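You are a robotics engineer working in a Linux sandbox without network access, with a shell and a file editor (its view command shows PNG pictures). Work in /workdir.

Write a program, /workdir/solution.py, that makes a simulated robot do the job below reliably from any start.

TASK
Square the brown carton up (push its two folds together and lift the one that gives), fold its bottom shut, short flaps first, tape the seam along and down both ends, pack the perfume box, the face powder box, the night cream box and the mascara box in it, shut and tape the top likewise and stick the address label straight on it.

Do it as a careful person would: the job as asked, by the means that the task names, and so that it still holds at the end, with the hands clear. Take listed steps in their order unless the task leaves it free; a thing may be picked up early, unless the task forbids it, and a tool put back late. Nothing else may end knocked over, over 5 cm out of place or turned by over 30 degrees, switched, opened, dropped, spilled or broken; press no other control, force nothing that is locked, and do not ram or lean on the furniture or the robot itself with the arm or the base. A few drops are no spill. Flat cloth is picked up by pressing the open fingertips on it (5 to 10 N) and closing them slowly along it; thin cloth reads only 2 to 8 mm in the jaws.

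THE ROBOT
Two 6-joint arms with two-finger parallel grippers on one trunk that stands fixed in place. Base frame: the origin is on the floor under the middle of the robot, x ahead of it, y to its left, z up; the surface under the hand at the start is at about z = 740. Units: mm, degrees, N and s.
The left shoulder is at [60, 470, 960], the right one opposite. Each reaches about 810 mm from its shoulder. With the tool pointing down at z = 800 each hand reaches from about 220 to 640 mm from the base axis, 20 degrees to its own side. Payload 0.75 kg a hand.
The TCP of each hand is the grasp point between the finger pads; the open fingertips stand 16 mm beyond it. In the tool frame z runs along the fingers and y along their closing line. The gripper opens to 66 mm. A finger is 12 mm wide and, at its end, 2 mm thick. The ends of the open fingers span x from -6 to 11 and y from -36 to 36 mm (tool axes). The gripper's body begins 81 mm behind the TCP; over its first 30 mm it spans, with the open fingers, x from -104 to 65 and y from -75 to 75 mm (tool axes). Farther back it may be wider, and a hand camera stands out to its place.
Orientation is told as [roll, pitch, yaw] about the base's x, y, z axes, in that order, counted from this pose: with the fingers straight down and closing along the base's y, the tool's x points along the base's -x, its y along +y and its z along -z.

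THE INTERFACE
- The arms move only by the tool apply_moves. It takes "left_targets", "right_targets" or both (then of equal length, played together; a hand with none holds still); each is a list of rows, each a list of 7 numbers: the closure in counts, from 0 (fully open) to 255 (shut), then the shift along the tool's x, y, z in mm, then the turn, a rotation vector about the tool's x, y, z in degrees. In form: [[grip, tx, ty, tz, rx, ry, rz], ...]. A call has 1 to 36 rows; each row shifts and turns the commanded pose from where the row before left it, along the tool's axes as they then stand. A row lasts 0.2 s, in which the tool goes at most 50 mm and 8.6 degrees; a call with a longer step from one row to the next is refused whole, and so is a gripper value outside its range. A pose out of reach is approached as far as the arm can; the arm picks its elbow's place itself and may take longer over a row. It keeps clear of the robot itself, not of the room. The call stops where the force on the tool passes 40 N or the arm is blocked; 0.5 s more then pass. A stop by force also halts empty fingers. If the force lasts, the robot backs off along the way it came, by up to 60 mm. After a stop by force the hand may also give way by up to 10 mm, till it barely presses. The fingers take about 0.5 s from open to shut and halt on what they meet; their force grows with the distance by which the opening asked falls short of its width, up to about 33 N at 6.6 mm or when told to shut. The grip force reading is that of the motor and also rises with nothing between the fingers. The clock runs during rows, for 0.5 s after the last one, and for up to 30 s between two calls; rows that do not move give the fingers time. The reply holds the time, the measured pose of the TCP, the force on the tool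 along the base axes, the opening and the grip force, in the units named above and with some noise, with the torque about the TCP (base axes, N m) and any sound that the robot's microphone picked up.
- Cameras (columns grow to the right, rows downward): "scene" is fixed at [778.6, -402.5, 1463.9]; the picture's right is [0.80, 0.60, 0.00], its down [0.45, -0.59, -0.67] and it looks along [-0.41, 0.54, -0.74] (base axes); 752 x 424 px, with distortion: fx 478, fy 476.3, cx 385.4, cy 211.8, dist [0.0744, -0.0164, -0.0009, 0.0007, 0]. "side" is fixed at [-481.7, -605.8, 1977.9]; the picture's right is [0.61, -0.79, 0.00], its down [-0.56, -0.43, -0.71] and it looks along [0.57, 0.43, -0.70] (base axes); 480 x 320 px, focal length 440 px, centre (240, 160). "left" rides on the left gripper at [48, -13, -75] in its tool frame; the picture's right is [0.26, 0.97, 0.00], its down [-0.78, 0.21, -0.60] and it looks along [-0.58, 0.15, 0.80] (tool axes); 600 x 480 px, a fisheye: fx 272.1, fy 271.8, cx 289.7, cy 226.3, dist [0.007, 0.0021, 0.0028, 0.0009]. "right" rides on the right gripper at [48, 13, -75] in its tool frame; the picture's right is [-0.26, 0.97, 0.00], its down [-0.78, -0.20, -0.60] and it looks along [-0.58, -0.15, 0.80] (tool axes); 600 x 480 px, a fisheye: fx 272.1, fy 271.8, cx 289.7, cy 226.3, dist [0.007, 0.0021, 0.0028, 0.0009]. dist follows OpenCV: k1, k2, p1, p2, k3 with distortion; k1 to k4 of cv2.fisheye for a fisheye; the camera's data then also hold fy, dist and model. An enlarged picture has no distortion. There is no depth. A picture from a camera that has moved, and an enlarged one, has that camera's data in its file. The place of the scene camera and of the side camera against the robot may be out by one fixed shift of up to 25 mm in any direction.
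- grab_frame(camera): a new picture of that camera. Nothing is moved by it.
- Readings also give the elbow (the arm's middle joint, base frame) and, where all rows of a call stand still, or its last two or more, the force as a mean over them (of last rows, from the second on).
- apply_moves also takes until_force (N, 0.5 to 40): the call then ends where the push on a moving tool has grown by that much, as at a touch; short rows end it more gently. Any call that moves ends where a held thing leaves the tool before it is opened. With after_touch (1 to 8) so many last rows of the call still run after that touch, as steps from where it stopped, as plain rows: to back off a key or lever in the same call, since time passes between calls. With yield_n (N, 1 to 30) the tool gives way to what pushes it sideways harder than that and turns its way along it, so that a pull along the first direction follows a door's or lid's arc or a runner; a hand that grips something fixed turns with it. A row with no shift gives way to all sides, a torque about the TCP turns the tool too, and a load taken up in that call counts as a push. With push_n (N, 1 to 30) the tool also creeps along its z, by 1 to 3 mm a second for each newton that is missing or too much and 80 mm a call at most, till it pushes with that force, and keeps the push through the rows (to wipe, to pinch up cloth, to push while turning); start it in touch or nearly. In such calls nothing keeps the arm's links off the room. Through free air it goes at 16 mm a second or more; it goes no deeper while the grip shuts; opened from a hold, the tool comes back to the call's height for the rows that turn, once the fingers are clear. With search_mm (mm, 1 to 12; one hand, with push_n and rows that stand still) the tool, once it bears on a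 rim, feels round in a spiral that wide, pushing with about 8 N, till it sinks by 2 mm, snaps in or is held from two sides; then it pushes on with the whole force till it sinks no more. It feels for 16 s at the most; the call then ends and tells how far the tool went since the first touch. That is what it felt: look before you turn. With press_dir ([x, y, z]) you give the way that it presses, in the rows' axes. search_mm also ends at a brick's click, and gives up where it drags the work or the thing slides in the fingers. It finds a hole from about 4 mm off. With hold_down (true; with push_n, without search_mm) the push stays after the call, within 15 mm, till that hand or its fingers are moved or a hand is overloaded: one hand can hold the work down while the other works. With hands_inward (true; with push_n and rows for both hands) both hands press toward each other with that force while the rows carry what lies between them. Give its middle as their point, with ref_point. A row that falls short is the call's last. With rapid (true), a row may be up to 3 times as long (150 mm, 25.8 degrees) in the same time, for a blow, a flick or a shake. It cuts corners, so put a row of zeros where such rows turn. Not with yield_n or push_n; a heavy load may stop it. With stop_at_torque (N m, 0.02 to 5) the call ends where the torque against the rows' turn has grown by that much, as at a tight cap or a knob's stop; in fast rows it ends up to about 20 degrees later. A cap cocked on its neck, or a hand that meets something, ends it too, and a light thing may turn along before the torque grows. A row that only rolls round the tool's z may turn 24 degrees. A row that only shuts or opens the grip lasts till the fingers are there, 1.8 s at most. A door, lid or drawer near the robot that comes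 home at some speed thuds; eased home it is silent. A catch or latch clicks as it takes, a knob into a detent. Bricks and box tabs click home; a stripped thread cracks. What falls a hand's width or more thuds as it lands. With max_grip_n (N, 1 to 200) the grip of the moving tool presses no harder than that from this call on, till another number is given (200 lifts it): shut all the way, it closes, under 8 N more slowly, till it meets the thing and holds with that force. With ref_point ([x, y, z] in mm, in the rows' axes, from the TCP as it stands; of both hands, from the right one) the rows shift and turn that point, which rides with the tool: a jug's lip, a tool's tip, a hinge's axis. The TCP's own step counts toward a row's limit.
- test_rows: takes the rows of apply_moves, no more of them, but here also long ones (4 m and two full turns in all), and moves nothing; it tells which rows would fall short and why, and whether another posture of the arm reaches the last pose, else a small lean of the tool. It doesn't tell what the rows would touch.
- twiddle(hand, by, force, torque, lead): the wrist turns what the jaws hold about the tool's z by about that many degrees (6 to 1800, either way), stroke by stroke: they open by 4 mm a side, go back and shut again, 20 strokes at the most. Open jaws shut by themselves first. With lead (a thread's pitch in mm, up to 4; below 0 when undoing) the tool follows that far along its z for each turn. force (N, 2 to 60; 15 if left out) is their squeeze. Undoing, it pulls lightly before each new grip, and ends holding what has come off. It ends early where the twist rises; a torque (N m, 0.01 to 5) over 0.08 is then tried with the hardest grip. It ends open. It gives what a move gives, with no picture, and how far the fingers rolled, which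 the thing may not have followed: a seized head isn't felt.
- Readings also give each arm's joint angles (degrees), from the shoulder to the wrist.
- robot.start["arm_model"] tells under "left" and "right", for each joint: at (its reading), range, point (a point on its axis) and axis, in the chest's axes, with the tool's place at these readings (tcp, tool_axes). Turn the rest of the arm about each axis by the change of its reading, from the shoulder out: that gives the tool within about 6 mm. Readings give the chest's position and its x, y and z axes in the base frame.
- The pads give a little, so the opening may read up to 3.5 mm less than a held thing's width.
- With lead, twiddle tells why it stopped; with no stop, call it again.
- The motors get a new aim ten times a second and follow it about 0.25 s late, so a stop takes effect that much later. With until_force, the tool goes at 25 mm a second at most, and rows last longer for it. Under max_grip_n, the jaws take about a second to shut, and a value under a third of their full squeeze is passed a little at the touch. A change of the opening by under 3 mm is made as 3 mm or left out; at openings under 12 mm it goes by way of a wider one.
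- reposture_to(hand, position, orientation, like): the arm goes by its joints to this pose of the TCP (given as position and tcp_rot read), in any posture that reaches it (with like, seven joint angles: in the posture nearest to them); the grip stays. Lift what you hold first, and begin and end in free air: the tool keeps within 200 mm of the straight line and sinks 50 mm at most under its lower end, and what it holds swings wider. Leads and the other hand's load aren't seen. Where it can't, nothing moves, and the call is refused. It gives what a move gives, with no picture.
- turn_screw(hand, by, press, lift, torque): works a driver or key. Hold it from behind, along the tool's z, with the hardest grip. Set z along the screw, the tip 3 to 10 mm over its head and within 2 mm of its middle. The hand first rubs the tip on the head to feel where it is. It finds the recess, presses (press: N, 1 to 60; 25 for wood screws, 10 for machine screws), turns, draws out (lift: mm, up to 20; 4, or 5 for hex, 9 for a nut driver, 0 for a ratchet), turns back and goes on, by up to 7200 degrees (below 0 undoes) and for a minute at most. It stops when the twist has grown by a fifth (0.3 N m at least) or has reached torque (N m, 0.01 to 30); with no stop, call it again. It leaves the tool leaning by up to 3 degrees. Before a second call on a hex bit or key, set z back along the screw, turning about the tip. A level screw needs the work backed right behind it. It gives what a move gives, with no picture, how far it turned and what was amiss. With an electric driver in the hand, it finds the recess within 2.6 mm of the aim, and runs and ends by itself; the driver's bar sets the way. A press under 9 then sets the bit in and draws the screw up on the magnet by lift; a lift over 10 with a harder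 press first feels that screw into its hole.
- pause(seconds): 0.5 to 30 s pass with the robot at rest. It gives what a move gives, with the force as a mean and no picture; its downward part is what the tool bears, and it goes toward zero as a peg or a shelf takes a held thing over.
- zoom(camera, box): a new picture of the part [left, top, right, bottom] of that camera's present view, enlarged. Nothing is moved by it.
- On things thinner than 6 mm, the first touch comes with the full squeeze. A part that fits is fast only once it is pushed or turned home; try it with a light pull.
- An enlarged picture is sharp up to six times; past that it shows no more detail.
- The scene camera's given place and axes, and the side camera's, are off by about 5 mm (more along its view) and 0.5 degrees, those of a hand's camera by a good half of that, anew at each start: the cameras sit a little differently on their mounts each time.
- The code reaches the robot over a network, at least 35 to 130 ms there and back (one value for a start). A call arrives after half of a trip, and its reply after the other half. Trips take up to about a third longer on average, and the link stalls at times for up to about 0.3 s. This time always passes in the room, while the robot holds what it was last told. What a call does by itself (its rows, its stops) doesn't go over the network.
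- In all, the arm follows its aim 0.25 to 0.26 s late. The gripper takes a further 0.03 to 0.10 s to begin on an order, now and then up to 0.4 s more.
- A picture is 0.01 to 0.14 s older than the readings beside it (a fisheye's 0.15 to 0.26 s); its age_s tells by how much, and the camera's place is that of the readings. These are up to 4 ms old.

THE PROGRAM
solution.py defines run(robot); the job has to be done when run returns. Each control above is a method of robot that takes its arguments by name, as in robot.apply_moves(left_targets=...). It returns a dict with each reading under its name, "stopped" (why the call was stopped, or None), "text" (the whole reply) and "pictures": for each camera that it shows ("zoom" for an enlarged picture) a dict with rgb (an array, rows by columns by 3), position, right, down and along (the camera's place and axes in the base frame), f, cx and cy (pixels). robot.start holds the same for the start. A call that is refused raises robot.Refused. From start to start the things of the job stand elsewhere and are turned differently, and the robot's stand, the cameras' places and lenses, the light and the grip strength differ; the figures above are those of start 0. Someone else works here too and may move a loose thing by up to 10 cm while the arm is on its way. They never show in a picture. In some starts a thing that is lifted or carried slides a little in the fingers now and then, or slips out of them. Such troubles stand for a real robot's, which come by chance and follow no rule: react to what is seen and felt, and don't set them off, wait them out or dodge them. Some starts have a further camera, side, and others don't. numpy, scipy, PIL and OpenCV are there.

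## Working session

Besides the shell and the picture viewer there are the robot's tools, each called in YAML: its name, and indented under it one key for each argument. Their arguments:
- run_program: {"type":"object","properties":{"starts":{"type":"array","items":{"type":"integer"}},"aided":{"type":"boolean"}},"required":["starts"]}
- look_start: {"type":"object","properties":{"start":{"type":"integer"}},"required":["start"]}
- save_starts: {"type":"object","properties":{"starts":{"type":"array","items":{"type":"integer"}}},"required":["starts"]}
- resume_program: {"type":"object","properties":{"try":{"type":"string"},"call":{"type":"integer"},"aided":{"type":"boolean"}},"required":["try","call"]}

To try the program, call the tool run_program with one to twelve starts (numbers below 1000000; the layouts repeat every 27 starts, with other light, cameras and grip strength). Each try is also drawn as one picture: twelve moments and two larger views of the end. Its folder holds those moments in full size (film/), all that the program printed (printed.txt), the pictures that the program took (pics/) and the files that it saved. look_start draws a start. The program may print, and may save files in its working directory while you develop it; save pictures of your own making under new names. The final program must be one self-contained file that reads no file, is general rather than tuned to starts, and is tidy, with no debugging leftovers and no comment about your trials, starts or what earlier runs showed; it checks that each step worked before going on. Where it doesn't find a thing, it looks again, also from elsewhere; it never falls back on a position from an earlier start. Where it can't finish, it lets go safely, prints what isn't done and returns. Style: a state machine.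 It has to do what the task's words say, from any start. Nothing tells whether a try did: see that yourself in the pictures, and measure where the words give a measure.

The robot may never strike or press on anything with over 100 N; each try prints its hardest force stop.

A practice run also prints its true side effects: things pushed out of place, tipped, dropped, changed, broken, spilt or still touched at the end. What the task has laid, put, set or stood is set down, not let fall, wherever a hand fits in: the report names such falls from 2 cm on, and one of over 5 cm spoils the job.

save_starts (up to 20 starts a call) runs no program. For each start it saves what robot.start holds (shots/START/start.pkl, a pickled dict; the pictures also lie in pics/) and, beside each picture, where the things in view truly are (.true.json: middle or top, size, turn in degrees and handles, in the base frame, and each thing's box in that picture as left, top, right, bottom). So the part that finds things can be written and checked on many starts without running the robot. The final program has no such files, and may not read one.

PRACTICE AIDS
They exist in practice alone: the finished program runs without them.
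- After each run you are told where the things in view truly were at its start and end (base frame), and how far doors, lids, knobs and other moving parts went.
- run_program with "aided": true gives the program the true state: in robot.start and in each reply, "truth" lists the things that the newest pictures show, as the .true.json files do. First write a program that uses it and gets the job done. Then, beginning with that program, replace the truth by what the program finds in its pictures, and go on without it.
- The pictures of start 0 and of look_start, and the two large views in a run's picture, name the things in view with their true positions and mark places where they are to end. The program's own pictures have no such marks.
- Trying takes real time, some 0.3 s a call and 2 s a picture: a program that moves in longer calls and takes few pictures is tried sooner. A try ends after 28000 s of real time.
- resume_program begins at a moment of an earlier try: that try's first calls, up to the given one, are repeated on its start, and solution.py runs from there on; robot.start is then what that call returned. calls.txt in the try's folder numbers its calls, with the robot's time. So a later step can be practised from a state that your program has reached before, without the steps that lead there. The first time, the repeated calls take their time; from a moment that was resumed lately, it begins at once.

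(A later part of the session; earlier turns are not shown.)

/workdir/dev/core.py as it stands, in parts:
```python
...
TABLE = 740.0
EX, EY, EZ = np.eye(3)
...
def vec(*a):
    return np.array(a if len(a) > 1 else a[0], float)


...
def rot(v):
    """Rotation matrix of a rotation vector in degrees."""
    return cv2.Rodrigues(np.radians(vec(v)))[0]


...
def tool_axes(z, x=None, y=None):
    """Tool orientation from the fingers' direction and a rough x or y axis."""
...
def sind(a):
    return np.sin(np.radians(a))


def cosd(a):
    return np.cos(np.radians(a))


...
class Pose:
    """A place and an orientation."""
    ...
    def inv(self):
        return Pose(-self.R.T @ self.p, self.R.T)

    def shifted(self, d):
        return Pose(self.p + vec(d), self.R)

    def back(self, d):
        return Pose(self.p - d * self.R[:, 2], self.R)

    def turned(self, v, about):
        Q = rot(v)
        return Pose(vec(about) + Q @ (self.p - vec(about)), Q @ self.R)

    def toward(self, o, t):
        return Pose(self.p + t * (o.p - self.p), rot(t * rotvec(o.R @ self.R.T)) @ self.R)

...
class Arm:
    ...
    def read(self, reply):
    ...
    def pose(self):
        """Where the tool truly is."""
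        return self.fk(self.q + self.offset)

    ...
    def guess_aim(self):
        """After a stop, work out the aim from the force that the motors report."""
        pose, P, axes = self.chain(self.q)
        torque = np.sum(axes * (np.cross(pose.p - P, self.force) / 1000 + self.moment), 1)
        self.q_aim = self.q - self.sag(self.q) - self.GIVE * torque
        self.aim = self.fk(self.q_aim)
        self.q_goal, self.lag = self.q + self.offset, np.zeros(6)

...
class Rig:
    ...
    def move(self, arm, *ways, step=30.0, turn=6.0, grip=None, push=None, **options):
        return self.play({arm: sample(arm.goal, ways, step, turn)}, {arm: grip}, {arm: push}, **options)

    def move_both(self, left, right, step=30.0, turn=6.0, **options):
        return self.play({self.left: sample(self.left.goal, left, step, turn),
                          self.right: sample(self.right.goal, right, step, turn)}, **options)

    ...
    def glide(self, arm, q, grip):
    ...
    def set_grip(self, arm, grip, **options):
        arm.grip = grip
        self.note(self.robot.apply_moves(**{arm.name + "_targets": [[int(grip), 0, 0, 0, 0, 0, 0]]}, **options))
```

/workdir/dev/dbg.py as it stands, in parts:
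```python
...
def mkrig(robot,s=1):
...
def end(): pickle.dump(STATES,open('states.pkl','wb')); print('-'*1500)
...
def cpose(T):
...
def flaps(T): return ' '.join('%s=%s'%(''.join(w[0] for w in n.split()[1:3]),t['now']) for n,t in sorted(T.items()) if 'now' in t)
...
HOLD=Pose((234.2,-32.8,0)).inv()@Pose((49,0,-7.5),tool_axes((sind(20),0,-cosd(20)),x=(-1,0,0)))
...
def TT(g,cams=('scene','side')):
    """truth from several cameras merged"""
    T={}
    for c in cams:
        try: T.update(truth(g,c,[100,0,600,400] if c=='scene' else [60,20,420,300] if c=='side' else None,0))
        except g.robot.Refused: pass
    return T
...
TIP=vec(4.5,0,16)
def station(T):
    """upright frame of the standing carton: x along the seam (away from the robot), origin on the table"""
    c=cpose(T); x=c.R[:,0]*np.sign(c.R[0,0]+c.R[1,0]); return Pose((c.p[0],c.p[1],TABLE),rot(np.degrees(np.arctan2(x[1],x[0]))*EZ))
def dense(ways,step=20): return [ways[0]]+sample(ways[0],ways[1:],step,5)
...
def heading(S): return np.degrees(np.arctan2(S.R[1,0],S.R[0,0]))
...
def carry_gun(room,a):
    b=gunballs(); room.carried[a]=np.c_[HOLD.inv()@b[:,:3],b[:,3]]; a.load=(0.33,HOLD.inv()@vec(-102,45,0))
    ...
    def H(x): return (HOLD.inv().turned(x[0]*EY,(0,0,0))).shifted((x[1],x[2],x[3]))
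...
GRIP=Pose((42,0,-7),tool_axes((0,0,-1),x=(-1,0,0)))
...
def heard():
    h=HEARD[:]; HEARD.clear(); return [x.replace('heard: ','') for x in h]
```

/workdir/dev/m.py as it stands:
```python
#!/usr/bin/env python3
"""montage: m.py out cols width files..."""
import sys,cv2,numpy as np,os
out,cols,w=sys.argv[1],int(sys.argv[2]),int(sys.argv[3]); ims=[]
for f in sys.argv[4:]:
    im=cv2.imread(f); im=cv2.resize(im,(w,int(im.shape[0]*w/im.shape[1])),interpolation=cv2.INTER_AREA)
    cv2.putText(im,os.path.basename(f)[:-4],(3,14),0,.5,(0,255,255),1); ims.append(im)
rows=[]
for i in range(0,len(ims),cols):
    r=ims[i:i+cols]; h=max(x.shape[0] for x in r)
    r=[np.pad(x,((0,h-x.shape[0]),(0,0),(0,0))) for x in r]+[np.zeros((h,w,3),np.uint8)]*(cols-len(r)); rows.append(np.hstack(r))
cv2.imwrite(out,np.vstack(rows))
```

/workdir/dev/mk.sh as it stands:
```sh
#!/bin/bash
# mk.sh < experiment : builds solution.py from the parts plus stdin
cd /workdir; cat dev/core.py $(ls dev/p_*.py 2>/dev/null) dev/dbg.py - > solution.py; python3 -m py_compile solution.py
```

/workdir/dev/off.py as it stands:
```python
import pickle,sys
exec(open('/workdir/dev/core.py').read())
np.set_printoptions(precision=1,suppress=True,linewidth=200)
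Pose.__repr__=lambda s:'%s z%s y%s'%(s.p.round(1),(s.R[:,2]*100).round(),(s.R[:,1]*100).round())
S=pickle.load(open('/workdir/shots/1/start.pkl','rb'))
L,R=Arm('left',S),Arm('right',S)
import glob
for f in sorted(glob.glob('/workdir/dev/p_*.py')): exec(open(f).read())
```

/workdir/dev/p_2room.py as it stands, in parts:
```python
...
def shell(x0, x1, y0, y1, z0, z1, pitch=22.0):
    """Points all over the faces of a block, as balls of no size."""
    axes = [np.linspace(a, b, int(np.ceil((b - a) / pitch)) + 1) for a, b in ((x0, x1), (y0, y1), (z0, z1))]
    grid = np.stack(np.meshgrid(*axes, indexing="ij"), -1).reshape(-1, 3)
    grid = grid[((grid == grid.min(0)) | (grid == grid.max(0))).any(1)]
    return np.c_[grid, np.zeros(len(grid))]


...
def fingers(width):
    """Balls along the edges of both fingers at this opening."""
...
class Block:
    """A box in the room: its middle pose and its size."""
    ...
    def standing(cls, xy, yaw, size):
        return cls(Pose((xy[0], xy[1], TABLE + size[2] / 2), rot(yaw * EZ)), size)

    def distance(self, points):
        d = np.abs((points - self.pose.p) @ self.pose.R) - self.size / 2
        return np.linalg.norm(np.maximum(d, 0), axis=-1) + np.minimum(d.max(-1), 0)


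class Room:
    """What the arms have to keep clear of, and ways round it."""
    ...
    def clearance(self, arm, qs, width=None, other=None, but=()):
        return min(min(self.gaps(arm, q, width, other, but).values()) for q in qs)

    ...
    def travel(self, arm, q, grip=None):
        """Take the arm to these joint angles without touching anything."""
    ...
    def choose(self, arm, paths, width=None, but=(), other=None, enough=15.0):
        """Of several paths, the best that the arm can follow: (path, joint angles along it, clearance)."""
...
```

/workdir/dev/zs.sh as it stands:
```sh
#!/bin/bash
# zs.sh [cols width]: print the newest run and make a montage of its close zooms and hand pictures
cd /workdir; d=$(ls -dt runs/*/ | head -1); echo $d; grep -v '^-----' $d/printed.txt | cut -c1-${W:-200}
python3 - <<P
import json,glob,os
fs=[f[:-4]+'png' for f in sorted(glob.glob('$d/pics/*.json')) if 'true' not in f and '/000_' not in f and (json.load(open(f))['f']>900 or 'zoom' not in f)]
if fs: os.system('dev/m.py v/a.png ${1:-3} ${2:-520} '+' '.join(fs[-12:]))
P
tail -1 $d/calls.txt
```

```bash
cd /workdir; for r in 038 039 040; do echo "== $r"; awk '/^def run/{p=1} p' runs/${r}_start1/solution.py; done; grep -v '^-----' runs/039_start1/printed.txt | cut -c1-170 | head -50
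```

```text
== 038
def run(robot):
    g=mkrig(robot); L,R=g.arms; room=Room(g)
    g.move_both([L.goal.shifted((0,40,60))],[R.goal.shifted((0,-40,60))])
    T=TT(g); S=station(T); print(S,heading(S),flaps(T))
    room.blocks['carton']=Block.standing(S.p,heading(S),(208,148,232))
    room.travel(L,vec(0,-20,100,0,80,0),255)
    def G(S,z=217): return S@Pose((-30,-72,z),tool_axes((sind(30),0,-cosd(30)),x=-EZ))
    S1=Pose((430,40,TABLE),rot(25*EZ))
    ways=[G(S,280),G(S),G(S,222)]+[G(S.toward(S1,t),222) for t in np.linspace(0,1,8)]+[G(S1),G(S1,280)]
    reach(room,R,ways,100); g.move(R,ways[1],step=12); g.set_grip(R,255); print(R.width)
    g.move(R,*ways[2:-1],step=12,turn=4); g.set_grip(R,170); g.move(R,ways[-1],step=15)
    T=TT(g); S=station(T); print(S,heading(S),flaps(T)); room.blocks['carton']=Block.standing(S.p,heading(S),(208,148,232))
    def at(a,f,off=0,s=-35):
        n=EY*a.side; lam=np.interp(f,[0,90],[55,40]); up=-n*sind(f)+EZ*cosd(f); out=n*cosd(f)+EZ*sind(f)
        return S@Pose(vec(s,70*a.side,162)+up*50+out*(6+off),tool_axes(-n*sind(lam)-EZ*cosd(lam),x=-EZ))@Pose(-TIP)
    def F(a,f,N): return (S.R@(-N*(EY*a.side*cosd(f)+EZ*sind(f))),TIP)
    for a in (R,L): reach(room,a,[at(a,0,50),at(a,0),at(a,45),at(a,90)],255)
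    g.move_both([at(L,0,12)],[at(R,0,12)],free=True)
    for f0,f1 in ((0,15),(15,30),(30,60),(60,90)):
        fs=list(np.linspace(f0,f1,7))+[f1]
        g.play({a:[at(a,f) for f in fs] for a in g.arms},pushes={a:[F(a,f,4) for f in fs] for a in g.arms})
        T=TT(g,('side',)); print(f1,flaps(T),L.force,L.pose.p-L.goal.p,R.force,R.pose.p-R.goal.p)
    g.play({R:[at(R,f) for f in np.linspace(90,30,10)]}); T=TT(g); print(flaps(T),station(T),heading(station(T)))
    end()
== 039
def run(robot):
    g=mkrig(robot); L,R=g.arms; room=Room(g); R.grip=170
    T=TT(g); S=station(T); print(S,heading(S),flaps(T))
    room.blocks['carton']=Block.standing(S.p,heading(S),(208,148,232))
    def G(f,d=0): return S@Pose((-70,-72,162+50),tool_axes((sind(50),0,-cosd(50)),x=-EZ)).back(d).turned(-f*EX,(0,-70,162))
    reach(room,R,[G(0,70),G(0),G(20),G(40),G(65),G(65,70)],100); g.move(R,G(0),step=12); g.set_grip(R,255); print(R.width)
    def P(z): return S@Pose((0,10,z),tool_axes((0,-sind(15),-cosd(15)),x=-EZ))@Pose(-TIP)
    reach(room,L,[P(260),P(150)],70); print(L.width)
    g.move(L,P(200),free=True); g.move(L,P(178),step=8); g.set_grip(L,0); T=TT(g,('side',)); print(flaps(T),L.width,L.force)
    for z in (170,162,154,146):
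        g.move(L,P(z),step=3,push=((0,0,-6),TIP)); T=TT(g,('side',)); print(z,flaps(T),L.width,L.force,L.pose.p-L.goal.p)
    for f in (15,35):
        g.move(R,G(f),turn=3); T=TT(g,('side',)); print(f,flaps(T),R.width,R.force,R.pose.p-R.goal.p)
    g.set_grip(L,110); g.move(L,P(260)); T=TT(g,('side',)); print('L out',flaps(T))
    g.move(L,P(260).shifted((-50,120,20)))
    for f in (50,65):
        g.move(R,G(f),turn=3); T=TT(g,('side',)); print(f,flaps(T),R.width,R.force,R.pose.p-R.goal.p)
    g.move(R,G(40),turn=3); g.set_grip(R,200); g.move(R,G(40,70),step=12); T=TT(g); print('R out',flaps(T),station(T),heading(station(T)))
    end()
== 040
def run(robot):
    g=mkrig(robot); L,R=g.arms; room=Room(g)
    T=TT(g); S=station(T); print(S,heading(S),flaps(T))
    room.blocks['carton']=Block.standing(S.p,heading(S),(208,148,232))
    def at(a,f,off=0,s=-35):
        n=EY*a.side; lam=np.interp(f,[0,90],[55,40]); up=-n*sind(f)+EZ*cosd(f); out=n*cosd(f)+EZ*sind(f)
        return S@Pose(vec(s,70*a.side,162)+up*52+out*(6+off),tool_axes(-n*sind(lam)-EZ*cosd(lam),x=-EZ))@Pose(-TIP)
    def F(a,f,N): return (S.R@(-N*(EY*a.side*cosd(f)+EZ*sind(f))),TIP)
    reach(room,R,[at(R,26,50),at(R,26),at(R,45),at(R,90)],255); reach(room,L,[at(L,0,50),at(L,0),at(L,45),at(L,90)],255)
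    g.move_both([at(L,0,10)],[at(R,26,10)],free=True)
    K=[(0,26,0,0),(6,52,5,6),(35,66,7,7),(65,80,7,7),(90,90,7,7)]
    for k0,k1 in zip(K,K[1:]):
        ks=[vec(k0)+(vec(k1)-k0)*t for t in list(np.linspace(0,1,7))+[1]]
        g.play({a:[at(a,k[i]) for k in ks] for i,a in enumerate(g.arms)},pushes={a:[F(a,k[i],k[2+i]) for k in ks] for i,a in enumerate(g.arms)})
        T=TT(g,('side',)); print(k1,flaps(T),L.force,L.pose.p-L.goal.p,R.force,R.pose.p-R.goal.p)
    g.play({R:[at(R,f) for f in np.linspace(90,25,10)]}); T=TT(g); S=station(T); print(flaps(T),S,heading(S))
    def H1(f): return S@Pose(vec(62,-50,162)+vec(0,sind(f),cosd(f))*50+vec(0,-cosd(f),sind(f))*4,tool_axes((cosd(54)*cosd(48),sind(54)*cosd(48),-sind(48)),x=-EZ))@Pose(-TIP)
    g.move(R,H1(25),grip=0,free=True); fs=list(np.linspace(25,90,12))+[90]
    g.play({R:[H1(f) for f in fs]},pushes={R:[((0,0,-np.interp(f,[45,90],[0,12])),TIP) for f in fs]})
    T=TT(g,('side',)); print('hold',flaps(T),R.force,R.pose.p-R.goal.p)
    g.move(L,L.goal.back(60)); T=TT(g); S=station(T); print('L off',flaps(T),S,heading(S),R.force,R.pose.p-R.goal.p)
    room.blocks['carton']=Block.standing(S.p,heading(S),(208,148,170))
    take_gun(g,room); show(g,'gun')
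    w=[gunp((-135,0,116),68,EX),gunp((-116,0,116),68,EX),gunp((-116,0,166),68,EX),gunp((-104,0,178),75,EX),gunp((60,0,178),70,EX),gunp((104,0,178),50,EX),gunp((116,0,111),45,EX)]
    print(reach(room,L,[S@p@HOLD for p in w])); g.move(L,L.goal,free=True); T=TT(g); print(T['red tape gun'],S@w[0]@vec(-139.3,52.7,0))
    end()
[433.6  38.7 740. ] z[  0.   0. 100.] y[-42.  91.   0.] 24.875449564968886 bb=-0.4 bt=0.4 bw=90.7 fb=0.6 lb=65.5 lw=89.3 rb=62.5 rt=-0.0 rw=89.3
2.3
48.2
bb=-0.2 bt=0.4 bw=91.2 fb=0.6 ft=1.1 lb=64.3 lw=88.8 rb=60.8 rw=88.8 62.5 [-0.8  1.4  8.8]
170 bb=-0.1 bt=1.2 bw=91.1 fb=0.6 ft=0.3 lb=65.9 lw=88.9 rb=62.6 rw=88.9 60.7 [-0.4  1.5 16.6] [ 1.3 -1.4  8.2]
162 bb=0.1 bt=2.4 bw=90.9 fb=0.6 ft=-1.0 lb=67.8 lw=89.0 rb=65.0 rw=89.1 58.3 [-0.9  1.1 22.6] [ 2.3 -2.8 13.6]
154 bb=0.4 bt=3.2 bw=90.8 fb=0.6 ft=-1.9 lb=70.8 lw=89.2 rb=68.3 rw=89.2 55.4 [-0.7  0.5 26.5] [ 3.1 -3.6 18. ]
146 bb=0.1 bt=2.0 bw=90.8 fb=2.9 ft=-0.7 lb=87.1 lw=89.2 rb=84.4 rw=89.2 47.7 [ 1.6 -0.8 15.8] [ 3.3 -3.3 13. ]
15 bb=11.9 bt=1.1 bw=91.0 fb=5.0 ft=0.2 lb=91.4 lw=89.0 rb=88.4 rw=89.0 2.5 [-3.2 -6.6 -0.2] [ 0.4 -2.3  0.4]
35 bb=30.6 bt=1.1 bw=90.9 fb=5.1 ft=0.5 lb=91.6 lw=89.0 rb=88.6 rw=89.1 2.7 [-3.1 -8.7 -0.2] [ 0.7 -2.4  0.6]
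L out bb=30.3 bt=1.1 bw=90.6 fb=1.3 lb=83.3 lw=89.4 rb=85.0 rt=-0.0 rw=89.4
50 bb=43.2 bt=1.1 bw=90.4 fb=1.3 lb=85.7 lw=89.6 rb=86.3 rt=-0.0 rw=89.6 2.9 [-0.3 -5.   2.4] [-0.4  1.7  4.8]
65 bb=58.5 bt=1.1 bw=90.3 fb=1.3 lb=87.3 lw=89.7 rb=87.6 rt=-0.0 rw=89.7 2.7 [-1.6 -5.7  2.6] [-1.1  3.2  5.2]
R out bb=26.5 bt=1.0 bw=90.7 fb=1.3 lb=82.1 lw=89.3 rb=84.5 rt=-0.0 rw=89.3 [425.3  43.2 740. ] z[  0.   0. 100.] y[-37.  93.   0.] 22.0123257128383
```

```bash
cd /workdir
cat > dev/pack1.py <<'E'
exec(open('/workdir/dev/off.py').read())
from scipy.optimize import minimize
P=np.vstack([shell(-24, 28, -75, 75, -111, -77,5), shell(20, 68, -28, 28, -98, -72,5), shell(-104, -44, -22, 22, -152, -105,5), shell(-44, -20, -22, 22, -105, -85,5)])[:,:3]
def carton(fl,fs):
    B=[]
    for sg in (1,-1):
        B+=[Block(Pose((0,sg*71.7,50)),(208,4,92)),Block(Pose((sg*101.7,0,50)),(4,144,84))]
        B+=[Block(Pose((0,sg*70,95.4+35)).turned(EX*sg*fl,(0,sg*70,95.4)),(200,4,70)),Block(Pose((sg*100,0,91.4+35)).turned(-EY*sg*fs,(sg*100,0,91.4)),(4,138,70))]
    return B
def tool(s,t,z,lean,tilt,yaw=0):
    return Pose((s,t,z),rot(tilt*EY)@rot(yaw*EZ)@rot(lean*EX)@tool_axes(-EZ,x=-EY))   # D405 toward +t
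def gap(T,B,w):
    p=T@np.vstack([P,fingers(w)[:,:3]]); return min(b.distance(p).min() for b in B)
if __name__=='__main__':
  for fl,fs in ((0,0),(-35,0),(-35,-35)):
    B=carton(fl,fs); print(fl,fs)
    for name,s,t,z,w in (('perfume',55,(10,38),46,52),('mascara',0,(10,40),38,30),('cream',-45,(28,42),48,56),('powder',-45,(28,40),42,60),('hi',40,(10,40),54,54)):
        best=max((gap(tool(s,tt,z,l,np.sign(s)*-k,y),B,w),tt,l,k,y) for tt in np.linspace(*t,4) for l in range(0,36,5) for k in ((0,10,15,20,25,30) if s else (0,)) for y in (0,))
        print('  ',name,np.round(best,1))
E
time python3 dev/pack1.py
```

```text
0 0
   perfume [ 0.4 38.   0.  30.   0. ]
   mascara [ 1.8 40.  30.   0.   0. ]
   cream [ 0.5 42.  30.  20.   0. ]
   powder [ 0. 28.  0. 30.  0.]
   hi [ 2. 40. 25. 20.  0.]
-35 0
   perfume [ 5.6 38.  20.  30.   0. ]
   mascara [13.9 40.  20.   0.   0. ]
   cream [ 8.5 37.3 20.  25.   0. ]
   powder [ 6.9 36.  20.  25.   0. ]
   hi [13.2 40.  20.  25.   0. ]
-35 -35
   perfume [ 9.2 38.  20.  20.   0. ]
   mascara [13.9 40.  20.   0.   0. ]
   cream [13.6 42.  20.  15.   0. ]
   powder [11.9 40.  20.  15.   0. ]
   hi [16.6 40.  15.  15.   0. ]
real	0m4.308s
user	0m4.214s
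sys	0m0.092s
```

```bash
cd /workdir; cat > dev/t.py <<'E'
exec(open('/workdir/dev/pack1.py').read().split("if __name__")[0])
def tool2(s,t,z,lean,tilt): return Pose((s,t,z),rot(tilt*EX)@rot(-lean*EY)@tool_axes(-EZ,x=-EX))  # D405 toward +s, lean>0 raises it
for fl,fs in ((-35,0),(-50,0),(-70,0),(-50,-35)):
    B=carton(fl,fs); print(fl,fs)
    for s in (-40,-20,0,20,40,60):
        print('  s',s,[tuple(np.round(max((gap(tool2(s,t,z,l,-k),B,58),l,k) for l in range(-15,36,5) for k in ((0,10,20) if t else (0,))),0).astype(int).tolist()) for t,z in ((0,40),(0,50),(0,70),(32,40),(32,50))])
    if fl<-40:
      for name,s,t,z,w in (('perfume',55,(10,38),46,52),('mascara',0,(10,40),38,30),('cream',-45,(28,42),48,56),('powder',-45,(28,40),42,60)):
        best=max((gap(tool(s,tt,z,l,np.sign(s)*-k,y),B,w),tt,l,k,y) for tt in np.linspace(*t,4) for l in range(0,26,5) for k in ((10,15,20,25) if s else (0,)) for y in (0,))
        print('  ',name,np.round(best,1))
E
time python3 dev/t.py
```

```text
-35 0
  s -40 [(3, -10, 0), (4, -10, 0), (6, -15, 0), (-2, 0, 10), (-2, 30, 0)]
  s -20 [(6, 0, 0), (10, 0, 0), (10, 0, 0), (-2, 0, 10), (-2, 5, 10)]
  s 0 [(4, 5, 0), (9, 10, 0), (22, 5, 0), (-2, 0, 10), (-2, 5, 10)]
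  s 20 [(1, 15, 0), (9, 10, 0), (21, 5, 0), (-2, 0, 10), (-2, 5, 10)]
  s 40 [(1, 15, 0), (6, 15, 0), (20, 10, 0), (-2, 0, 10), (-2, 5, 10)]
  s 60 [(-1, -5, 0), (6, 15, 0), (18, 15, 0), (-2, 0, 10), (-2, 5, 10)]
-50 0
  s -40 [(4, -10, 0), (4, -10, 0), (6, -15, 0), (-2, 0, 0), (-2, 0, 0)]
  s -20 [(10, 0, 0), (10, 0, 0), (10, 0, 0), (-2, 0, 0), (-2, 0, 0)]
  s 0 [(7, 10, 0), (14, 10, 0), (22, 5, 0), (-2, 0, 0), (-2, 0, 0)]
  s 20 [(4, 15, 0), (11, 15, 0), (21, 5, 0), (-2, 35, 0), (-2, 0, 0)]
  s 40 [(3, 15, 0), (11, 15, 0), (20, 10, 0), (-2, 35, 0), (-2, 0, 0)]
  s 60 [(0, 20, 0), (8, 20, 0), (18, 20, 0), (-2, 35, 0), (-2, 0, 0)]
   perfume [ 5.  28.7 10.  25.   0. ]
   mascara [20.8 40.  15.   0.   0. ]
   cream [13.4 42.  15.  25.   0. ]
   powder [13.4 36.  15.  25.   0. ]
-70 0
  s -40 [(4, -10, 0), (4, -10, 0), (6, -15, 0), (0, -10, 0), (0, -10, 0)]
  s -20 [(10, 0, 0), (10, 0, 0), (10, 0, 0), (0, 0, 0), (0, 5, 0)]
  s 0 [(11, 10, 0), (14, 10, 0), (22, 5, 0), (-1, 10, 0), (0, 20, 0)]
  s 20 [(7, 15, 0), (13, 15, 0), (21, 5, 0), (-1, 10, 0), (0, 20, 0)]
  s 40 [(3, 20, 0), (12, 15, 0), (21, 10, 0), (-1, 0, 0), (0, 20, 0)]
  s 60 [(3, 20, 0), (12, 20, 0), (19, 20, 0), (-1, 0, 0), (0, 20, 0)]
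   perfume [ 7.6 28.7  0.  25.   0. ]
   mascara [23. 20.  0.  0.  0.]
   cream [16.4 32.7  5.  25.   0. ]
   powder [16.4 28.   5.  25.   0. ]
-50 -35
  s -40 [(10, -5, 0), (16, -5, 0), (22, -5, 0), (-2, 0, 0), (-2, 0, 0)]
  s -20 [(11, 0, 0), (18, 0, 0), (23, 0, 0), (-2, 35, 0), (-2, 0, 0)]
  s 0 [(11, 0, 0), (18, 0, 0), (23, 0, 0), (-2, 0, 0), (-2, 0, 0)]
  s 20 [(9, 5, 0), (16, 5, 0), (23, 0, 0), (-2, 35, 0), (-2, 0, 0)]
  s 40 [(7, 10, 0), (14, 5, 0), (23, 0, 0), (-2, 35, 0), (-2, 0, 0)]
  s 60 [(7, 10, 0), (14, 10, 0), (23, 0, 0), (-2, 35, 0), (-2, 0, 0)]
   perfume [11.7 38.  15.  25.   0. ]
   mascara [20.8 40.  15.   0.   0. ]
   cream [18.3 37.3 15.  20.   0. ]
   powder [16. 40. 15. 20.  0.]
real	0m4.819s
user	0m4.953s
sys	0m0.036s
```

```bash
cd /workdir
cat >> dev/dbg.py <<'E'
def gunpath(H):
    G=H@GRIP; N=H@vec(120,80.5,-26); up=G.turned(-H.R[:,0]*90,N); up=up.turned(up.R[:,2]*-50*1,up.p)
    if (up@HOLD.inv().p)[2]>up.p[2]: up=up.turned(up.R[:,2]*100,up.p)
    return [G.turned(-H.R[:,0]*a,N) for a in np.linspace(0,55,14)],Pose(G.p+(0,0,260),up.R)
def world(g,room,T):
    for n,t in T.items():
        if n.endswith('box') or n=='label feeder': room.blocks[n]=Block.standing(t['centre'],t['yaw'],t['size'])
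    room.blocks['feeder']=Block.standing((565,-240),0,(145,120,77))
E
dev/mk.sh <<'E'
def run(robot):
  try:
    global HOLD
    g=mkrig(robot); L,R=g.arms; room=Room(g); HOLD=Pose((234.2,-32.8,0)).inv()@GRIP; carry_gun(room,L)
    L.aim=L.reading; L.guess_aim(); T=TT(g); S=station(T); world(g,room,T)
    q=L.q_goal.copy(); q[2]-=8; g.glide(L,q,None); q[4]+=35; g.glide(L,q,None); q[1]=30; q[2]=70; print(g.glide(L,q,None),L.q)
    roll,up=gunpath(Pose((331,392,769)))
    g.move(L,up,step=20,turn=4,free=True); print(L.q); g.move(L,roll[-1].shifted((0,0,5)),step=15,turn=4); print(TT(g).get('red tape gun'))
    L.load=(0.1,L.load[1]); g.play({L:roll[::-1]}); print(TT(g).get('red tape gun')); g.set_grip(L,0); L.load=(0,np.zeros(3)); room.carried[L]=np.zeros((0,4))
    g.move(L,roll[0].back(120)); print(TT(g).get('red tape gun'),heard())
    room.blocks['carton']=Block.standing(S.p,heading(S),(208,148,168))
    S1=Pose((410,60,TABLE),rot(22*EZ))
    def hand(a,C,th,flip,z,off=0,p=38):
        y=rot(th*EY)@EX*flip; d=vec(0,-a.side*cosd(p),-sind(p)); d=d-(d@y)*y
        return C@Pose((0,a.side*(74+off),z),tool_axes(d,y=y))@Pose(-TIP)
    def keys(sg): return [(S,0,106),(S,0,135)]+[(S.toward(S1,t),sg*180*t,170) for t in np.linspace(0,1,37)]+[(S1,sg*180,90),(S1,sg*180,60)]
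    best=None
    for sg in (1,-1):
        try: c={a:room.choose(a,[dense([hand(a,S,0,f,106,40)]+[hand(a,C,th,f,z) for C,th,z in keys(sg)]+[hand(a,S1,sg*180,f,60,40)]) for f in (1,-1)],66,but=('carton',)) for a in g.arms}
        except Trouble as e: print(sg,e); continue
        print(sg,[(round(c[a][2]),c[a][1][0],c[a][1][-1]) for a in g.arms]); sc=min(c[a][2] for a in g.arms)
        if best is None or sc>best[0]: best=sc,sg,c
    _,sg,c=best; fl={a:np.sign(c[a][0][0].R[:,1]@S.R[:,0]) for a in g.arms}
    for a in g.arms: room.travel(a,c[a][1][0],0)
    g.move_both(*[[hand(a,S,0,fl[a],106,10)] for a in g.arms],step=12,free=True)
    def play(ks,N):
        g.play({a:[hand(a,C,th,fl[a],z) for C,th,z in ks] for a in g.arms},pushes={a:[(-a.side*n*C.R[:,1],TIP) for (C,th,z),n in zip(ks,np.broadcast_to(N,len(ks)))] for a in g.arms})
        T=TT(g); C=cpose(T); print(ks[-1][1:],C.p,C.R[:,2],[(S.inv()@a.pose@TIP,a.force) for a in g.arms],heard())
    play([(S,0,106)]*6,np.linspace(0,9,6)); play([(S,0,z) for z in np.linspace(106,170,9)],9)
    K=keys(sg)[2:-2]; play(K[:19],9); play(K[19:],9); play([(S1,sg*180,z) for z in np.linspace(170,56,16)],9); play([(S1,sg*180,56)]*6,np.linspace(9,-1,6))
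    g.move_both(*[[hand(a,S1,sg*180,fl[a],60,40)] for a in g.arms],step=12); T=TT(g); print(flaps(T),station(T),heading(station(T)),heard())
  finally: end()
E
```

```text
(no output)
```

resume_program:
  try: "066_start1"
  call: 319
  aided: true

```text
start 1: the program ran to its end; ended at 541 s after 44 calls; force stops 3, the hardest at 42 N; side effects: none; picture: runs/067_start1/film.png
truly, at the start (base frame, mm): perfume box middle [323.0, 280.0, 757.0], turned 13.0 degrees; brown carton inside top [355.0, 105.0, 813.0], turned -90.0 degrees; face powder box middle [459.0, -317.0, 752.0], turned -10.0 degrees; night cream box middle [473.0, 291.0, 758.0], turned 164.0 degrees; mascara box middle [359.0, -225.0, 751.0], turned 175.0 degrees; address label middle [513.0, -240.0, 815.0], turned -90.0 degrees; brown carton left bottom flap middle [318.0, 135.0, 748.0], turned to 0.0 degrees (shut 90.0, open 0.0); brown carton front bottom flap middle [314.0, 105.0, 742.0], turned to 0.0 degrees (shut 90.0, open 0.0); brown carton left wall middle [395.0, 135.0, 748.0], turned to 2.0 degrees (shut 90.0, open 0.0); brown carton back bottom flap middle [314.0, -35.0, 751.0], turned to 0.0 degrees (shut 90.0, open 0.0); brown carton right bottom flap middle [318.0, -65.0, 744.0], turned to -0.0 degrees (shut 90.0, open 0.0); brown carton left top flap middle [472.0, 135.0, 748.0], turned to 0.0 degrees (shut 90.0, open 0.0); brown carton front top flap middle [476.0, 105.0, 742.0], turned to 0.0 degrees (shut 90.0, open 0.0); brown carton back wall middle [395.0, -35.0, 751.0], turned to 178.0 degrees (shut 90.0, open 0.0); brown carton right wall middle [395.0, -65.0, 744.0], turned to 2.0 degrees (shut 90.0, open 0.0); brown carton back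 top flap middle [476.0, -35.0, 751.0], turned to 0.0 degrees (shut 90.0, open 0.0)
truly, at the end (base frame, mm): brown carton middle [295.0, 65.0, 742.0], turned -175.0 degrees; perfume box middle [323.0, 280.0, 757.0], turned 13.0 degrees; brown carton inside top [292.0, 104.0, 813.0], turned -175.0 degrees; face powder box middle [459.0, -317.0, 752.0], turned -10.0 degrees; night cream box middle [481.0, 312.0, 758.0], turned 177.0 degrees; mascara box middle [359.0, -225.0, 751.0], turned 175.0 degrees; address label middle [513.0, -240.0, 815.0], turned -90.0 degrees; brown carton left bottom flap middle [357.0, 112.0, 813.0], turned to 89.9 degrees (shut 90.0, open 0.0); brown carton left top flap middle [402.0, -3.0, 814.0], turned to 1.1 degrees (shut 90.0, open 0.0); brown carton front bottom flap middle [291.0, 110.0, 777.0], turned to 90.2 degrees (shut 90.0, open 0.0); brown carton back bottom flap middle [290.0, 110.0, 850.0], turned to 90.2 degrees (shut 90.0, open 0.0); brown carton left wall middle [396.0, 74.0, 814.0], turned to 89.3 degrees (shut 90.0, open 0.0); brown carton back wall middle [294.0, 65.0, 885.0], turned to 90.7 degrees (shut 90.0, open 0.0); brown carton right bottom flap middle [225.0, 100.0, 814.0], turned to 89.9 degrees (shut 90.0, open 0.0); brown carton front top flap middle [303.0, -16.0, 743.0], turned to 1.2 degrees (shut 90.0, open 0.0); brown carton back top flap middle [301.0, -16.0, 885.0], turned to 1.3 degrees (shut 90.0, open 0.0)
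truly, parts that move: brown carton left bottom flap turns from 90 (shut) to 0 (open) degrees: 0 at the start, 0 to 89.9 on the way, 89.9 at the end; brown carton front bottom flap turns from 90 (shut) to 0 (open) degrees: 0 at the start, 0 to 90.3 on the way, 90.2 at the end; brown carton left wall turns from 90 (shut) to 0 (open) degrees: 2 at the start, 2 to 89.4 on the way, 89.3 at the end; brown carton back bottom flap turns from 90 (shut) to 0 (open) degrees: 0 at the start, 0 to 90.3 on the way, 90.2 at the end; brown carton right bottom flap turns from 90 (shut) to 0 (open) degrees: -0 at the start, -0 to 89.9 on the way, 89.9 at the end; brown carton left top flap turns from 90 (shut) to 0 (open) degrees: 0 at the start, 0 to 1.5 on the way, 1.1 at the end; brown carton front top flap turns from 90 (shut) to 0 (open) degrees: 0 at the start, 0 to 7.4 on the way, 1.2 at the end; brown carton back wall turns from 90 (shut) to 0 (open) degrees: 178 at the start, 90.6 to 178 on the way, 90.7 at the end
65.6] [ 0.  0. -1.] [(array([ -2.2,  73.9, 170.3]), array([-2.4,  7.7, -3. ])), (array([  1.4, -77.1, 166.9]), array([ 3.7, -7.6, -3.9]))] []
(np.float64(90.0), 170) [294.4 -23.  857.2] [ 0.  0. -1.] [(array([ 13.3,  82.4, 173.3]), array([ 3.6, -1.4, -3.7])), (array([ 17.9, -53.8, 171.6]), array([11.7,  1.1, -2. ]))] []
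(np.float64(180.0), 170) [281.8  -3.7 891.8] [ 0.1 -0.8 -0.6] [(array([ 31. ,  93.3, 174.9]), array([-2.4,  1.8,  1.2])), (array([ 35.4, -36.2, 176.3]), array([-2.5, -4.8,  1.3]))] []
(180, np.float64(56.0)) [287.9  -6.7 876.4] [-0.  -0.8 -0.6] [(array([32.8, 91.9, 63.8]), array([-1.8,  1.6,  1.6])), (array([ 44.6, -43.1,  75.3]), array([ 0.6, -8.3, 12.9]))] []
(180, 56) [287.4  -8.  876.8] [ 0.  -0.7 -0.7] [(array([40.8, 95.8, 60.1]), array([ 0.4, -0.1,  1. ])), (array([ 45.2, -51.9,  64. ]), array([ 1.3, -1. ,  3.4]))] []
bb=90.2 bt=1.3 bw=90.7 fb=90.2 ft=1.2 lb=89.9 lt=1.1 lw=89.3 rb=89.9 [294.8  64.6 740. ] z[  0.   0. 100.] y[ -9. 100.   0.] 5.4167233911926305 []
------------------------------------------------------------------------------------------------------------------------------------------------------------------------------------------------------------------------------------------------------------------------------------------------------------------------------------------------------------------------------------------------------------------------------------------------------------------------------------------------------------------------------------------------------------------------------------------------------------------------------------------------------------------------------------------------------------------------------------------------------------------------------------------------------------------------------------------------------------------------------------------------------------------------------------------------------------------------------------------------------------------------------------------------------------------------------------------------------------------------------------------------------------------------------------------------------------------------------------------------------------------------------------------------------------------------------------------------------------------------------------------------------------------------------------------------------------------------------------------------------------------------------------------------------------
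```

```bash
cd /workdir; W=330 dev/zs.sh 3 500
```

```text
runs/067_start1/
stopped in row 4 (left hand): the force on the tool passed its limit at 40 N (the readings are from after the stop); the commanded pose is now the measured one [ 15.4  67.5  50.7  98.8  90.9 127.8]
[-21.5  15.4 123.6  74.  105.   -6.8]
{'name': 'red tape gun', 'centre': [435.0, 439.0, 803.0], 'size': [307.0, 125.0, 58.0], 'yaw': -13.0, 'tilt': 51, 'foot_top_z': [736.0, 870.0], 'handles': [[342.0, 450.0, 816.0]]}
{'name': 'red tape gun', 'centre': [435.0, 407.0, 773.0], 'size': [307.0, 125.0, 58.0], 'yaw': 0.0, 'tilt': 6, 'foot_top_z': [728.0, 818.0], 'handles': [[342.0, 390.0, 763.0]]}
{'name': 'red tape gun', 'centre': [434.0, 406.0, 769.0], 'size': [307.0, 125.0, 58.0], 'yaw': 0.0, 'tilt': 0, 'foot_top_z': [740.0, 798.0], 'handles': [[340.0, 389.0, 769.0]]} ['stopped in row 4 (left hand): the force on the tool passed its limit at 40 N (the readings are from after the stop); the commanded pose is now the meas
1 [(30, array([  39.8,   14.6,  135.5,  -51.9,  -28.4, -150.2]), array([ 31.4,  22.8, 134.6, -53.6, -35.7,  23.1])), (12, array([  27.7,   40.7,   84.5, -120.1,  -65.1, -116.4]), array([  30.6,   52.5,   69.4, -120.6,  -64.8,   68. ]))]
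-1 the left arm does not reach [362. 180. 806.]
(0, 106) [318.4  -6.3 856.3] [ 0.  0. -1.] [(array([  0.2,  74.3, 105.4]), array([-6.1, 12. ,  0.8])), (array([  3.5, -78.4, 106.1]), array([  1.8, -10.7,   1.1]))] []
(0, np.float64(170.0)) [318.2  -6.  865.6] [ 0.  0. -1.] [(array([ -2.2,  73.9, 170.3]), array([-2.4,  7.7, -3. ])), (array([  1.4, -77.1, 166.9]), array([ 3.7, -7.6, -3.9]))] []
(np.float64(90.0), 170) [294.4 -23.  857.2] [ 0.  0. -1.] [(array([ 13.3,  82.4, 173.3]), array([ 3.6, -1.4, -3.7])), (array([ 17.9, -53.8, 171.6]), array([11.7,  1.1, -2. ]))] []
(np.float64(180.0), 170) [281.8  -3.7 891.8] [ 0.1 -0.8 -0.6] [(array([ 31. ,  93.3, 174.9]), array([-2.4,  1.8,  1.2])), (array([ 35.4, -36.2, 176.3]), array([-2.5, -4.8,  1.3]))] []
(180, np.float64(56.0)) [287.9  -6.7 876.4] [-0.  -0.8 -0.6] [(array([32.8, 91.9, 63.8]), array([-1.8,  1.6,  1.6])), (array([ 44.6, -43.1,  75.3]), array([ 0.6, -8.3, 12.9]))] []
(180, 56) [287.4  -8.  876.8] [ 0.  -0.7 -0.7] [(array([40.8, 95.8, 60.1]), array([ 0.4, -0.1,  1. ])), (array([ 45.2, -51.9,  64. ]), array([ 1.3, -1. ,  3.4]))] []
bb=90.2 bt=1.3 bw=90.7 fb=90.2 ft=1.2 lb=89.9 lt=1.1 lw=89.3 rb=89.9 [294.8  64.6 740. ] z[  0.   0. 100.] y[ -9. 100.   0.] 5.4167233911926305 []
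363 541.4 s zoom
```

```bash
cd /workdir; ls; ls dev; ls runs | tail -5; cat runs/067_start1/calls.txt | tail -50
```

```text
__pycache__
dev
pics
runs
shots
solution.py
start0
v
cal1.py
cal2.py
cal3.py
core.py
dbg.py
last.sh
layouts.py
lib0.py
m.py
mk.sh
off.py
ov.py
p_1cam.py
p_2room.py
pack1.py
study1.py
t.py
zs.sh
063_start1
064_start1
065_start1
066_start1
067_start1
314 470.6 s apply_moves
315 472.4 s apply_moves
316 474.8 s apply_moves
317 476.6 s apply_moves
318 478.4 s apply_moves
319 479.6 s pause
320 481.0 s pause
321 481.1 s zoom
322 481.2 s zoom
323 482.2 s apply_moves
324 484.1 s apply_moves
325 485.3 s apply_moves
326 486.5 s pause
327 492.9 s apply_moves
328 496.9 s apply_moves
329 497.0 s zoom
330 497.1 s zoom
331 500.5 s apply_moves
332 500.6 s zoom
333 500.7 s zoom
334 501.5 s apply_moves
335 502.9 s apply_moves
336 503.0 s zoom
337 503.1 s zoom
338 508.4 s apply_moves
339 510.1 s reposture_to
340 512.1 s apply_moves
341 518.4 s apply_moves
342 519.6 s apply_moves
343 521.4 s apply_moves
344 521.5 s zoom
345 521.6 s zoom
346 524.0 s apply_moves
347 524.1 s zoom
348 524.2 s zoom
349 528.9 s apply_moves
350 529.0 s zoom
351 529.1 s zoom
352 533.6 s apply_moves
353 533.6 s zoom
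354 533.8 s zoom
355 537.6 s apply_moves
356 537.7 s zoom
357 537.8 s zoom
358 539.6 s apply_moves
359 539.7 s zoom
360 539.8 s zoom
361 541.2 s apply_moves
362 541.4 s zoom
363 541.4 s zoom
```

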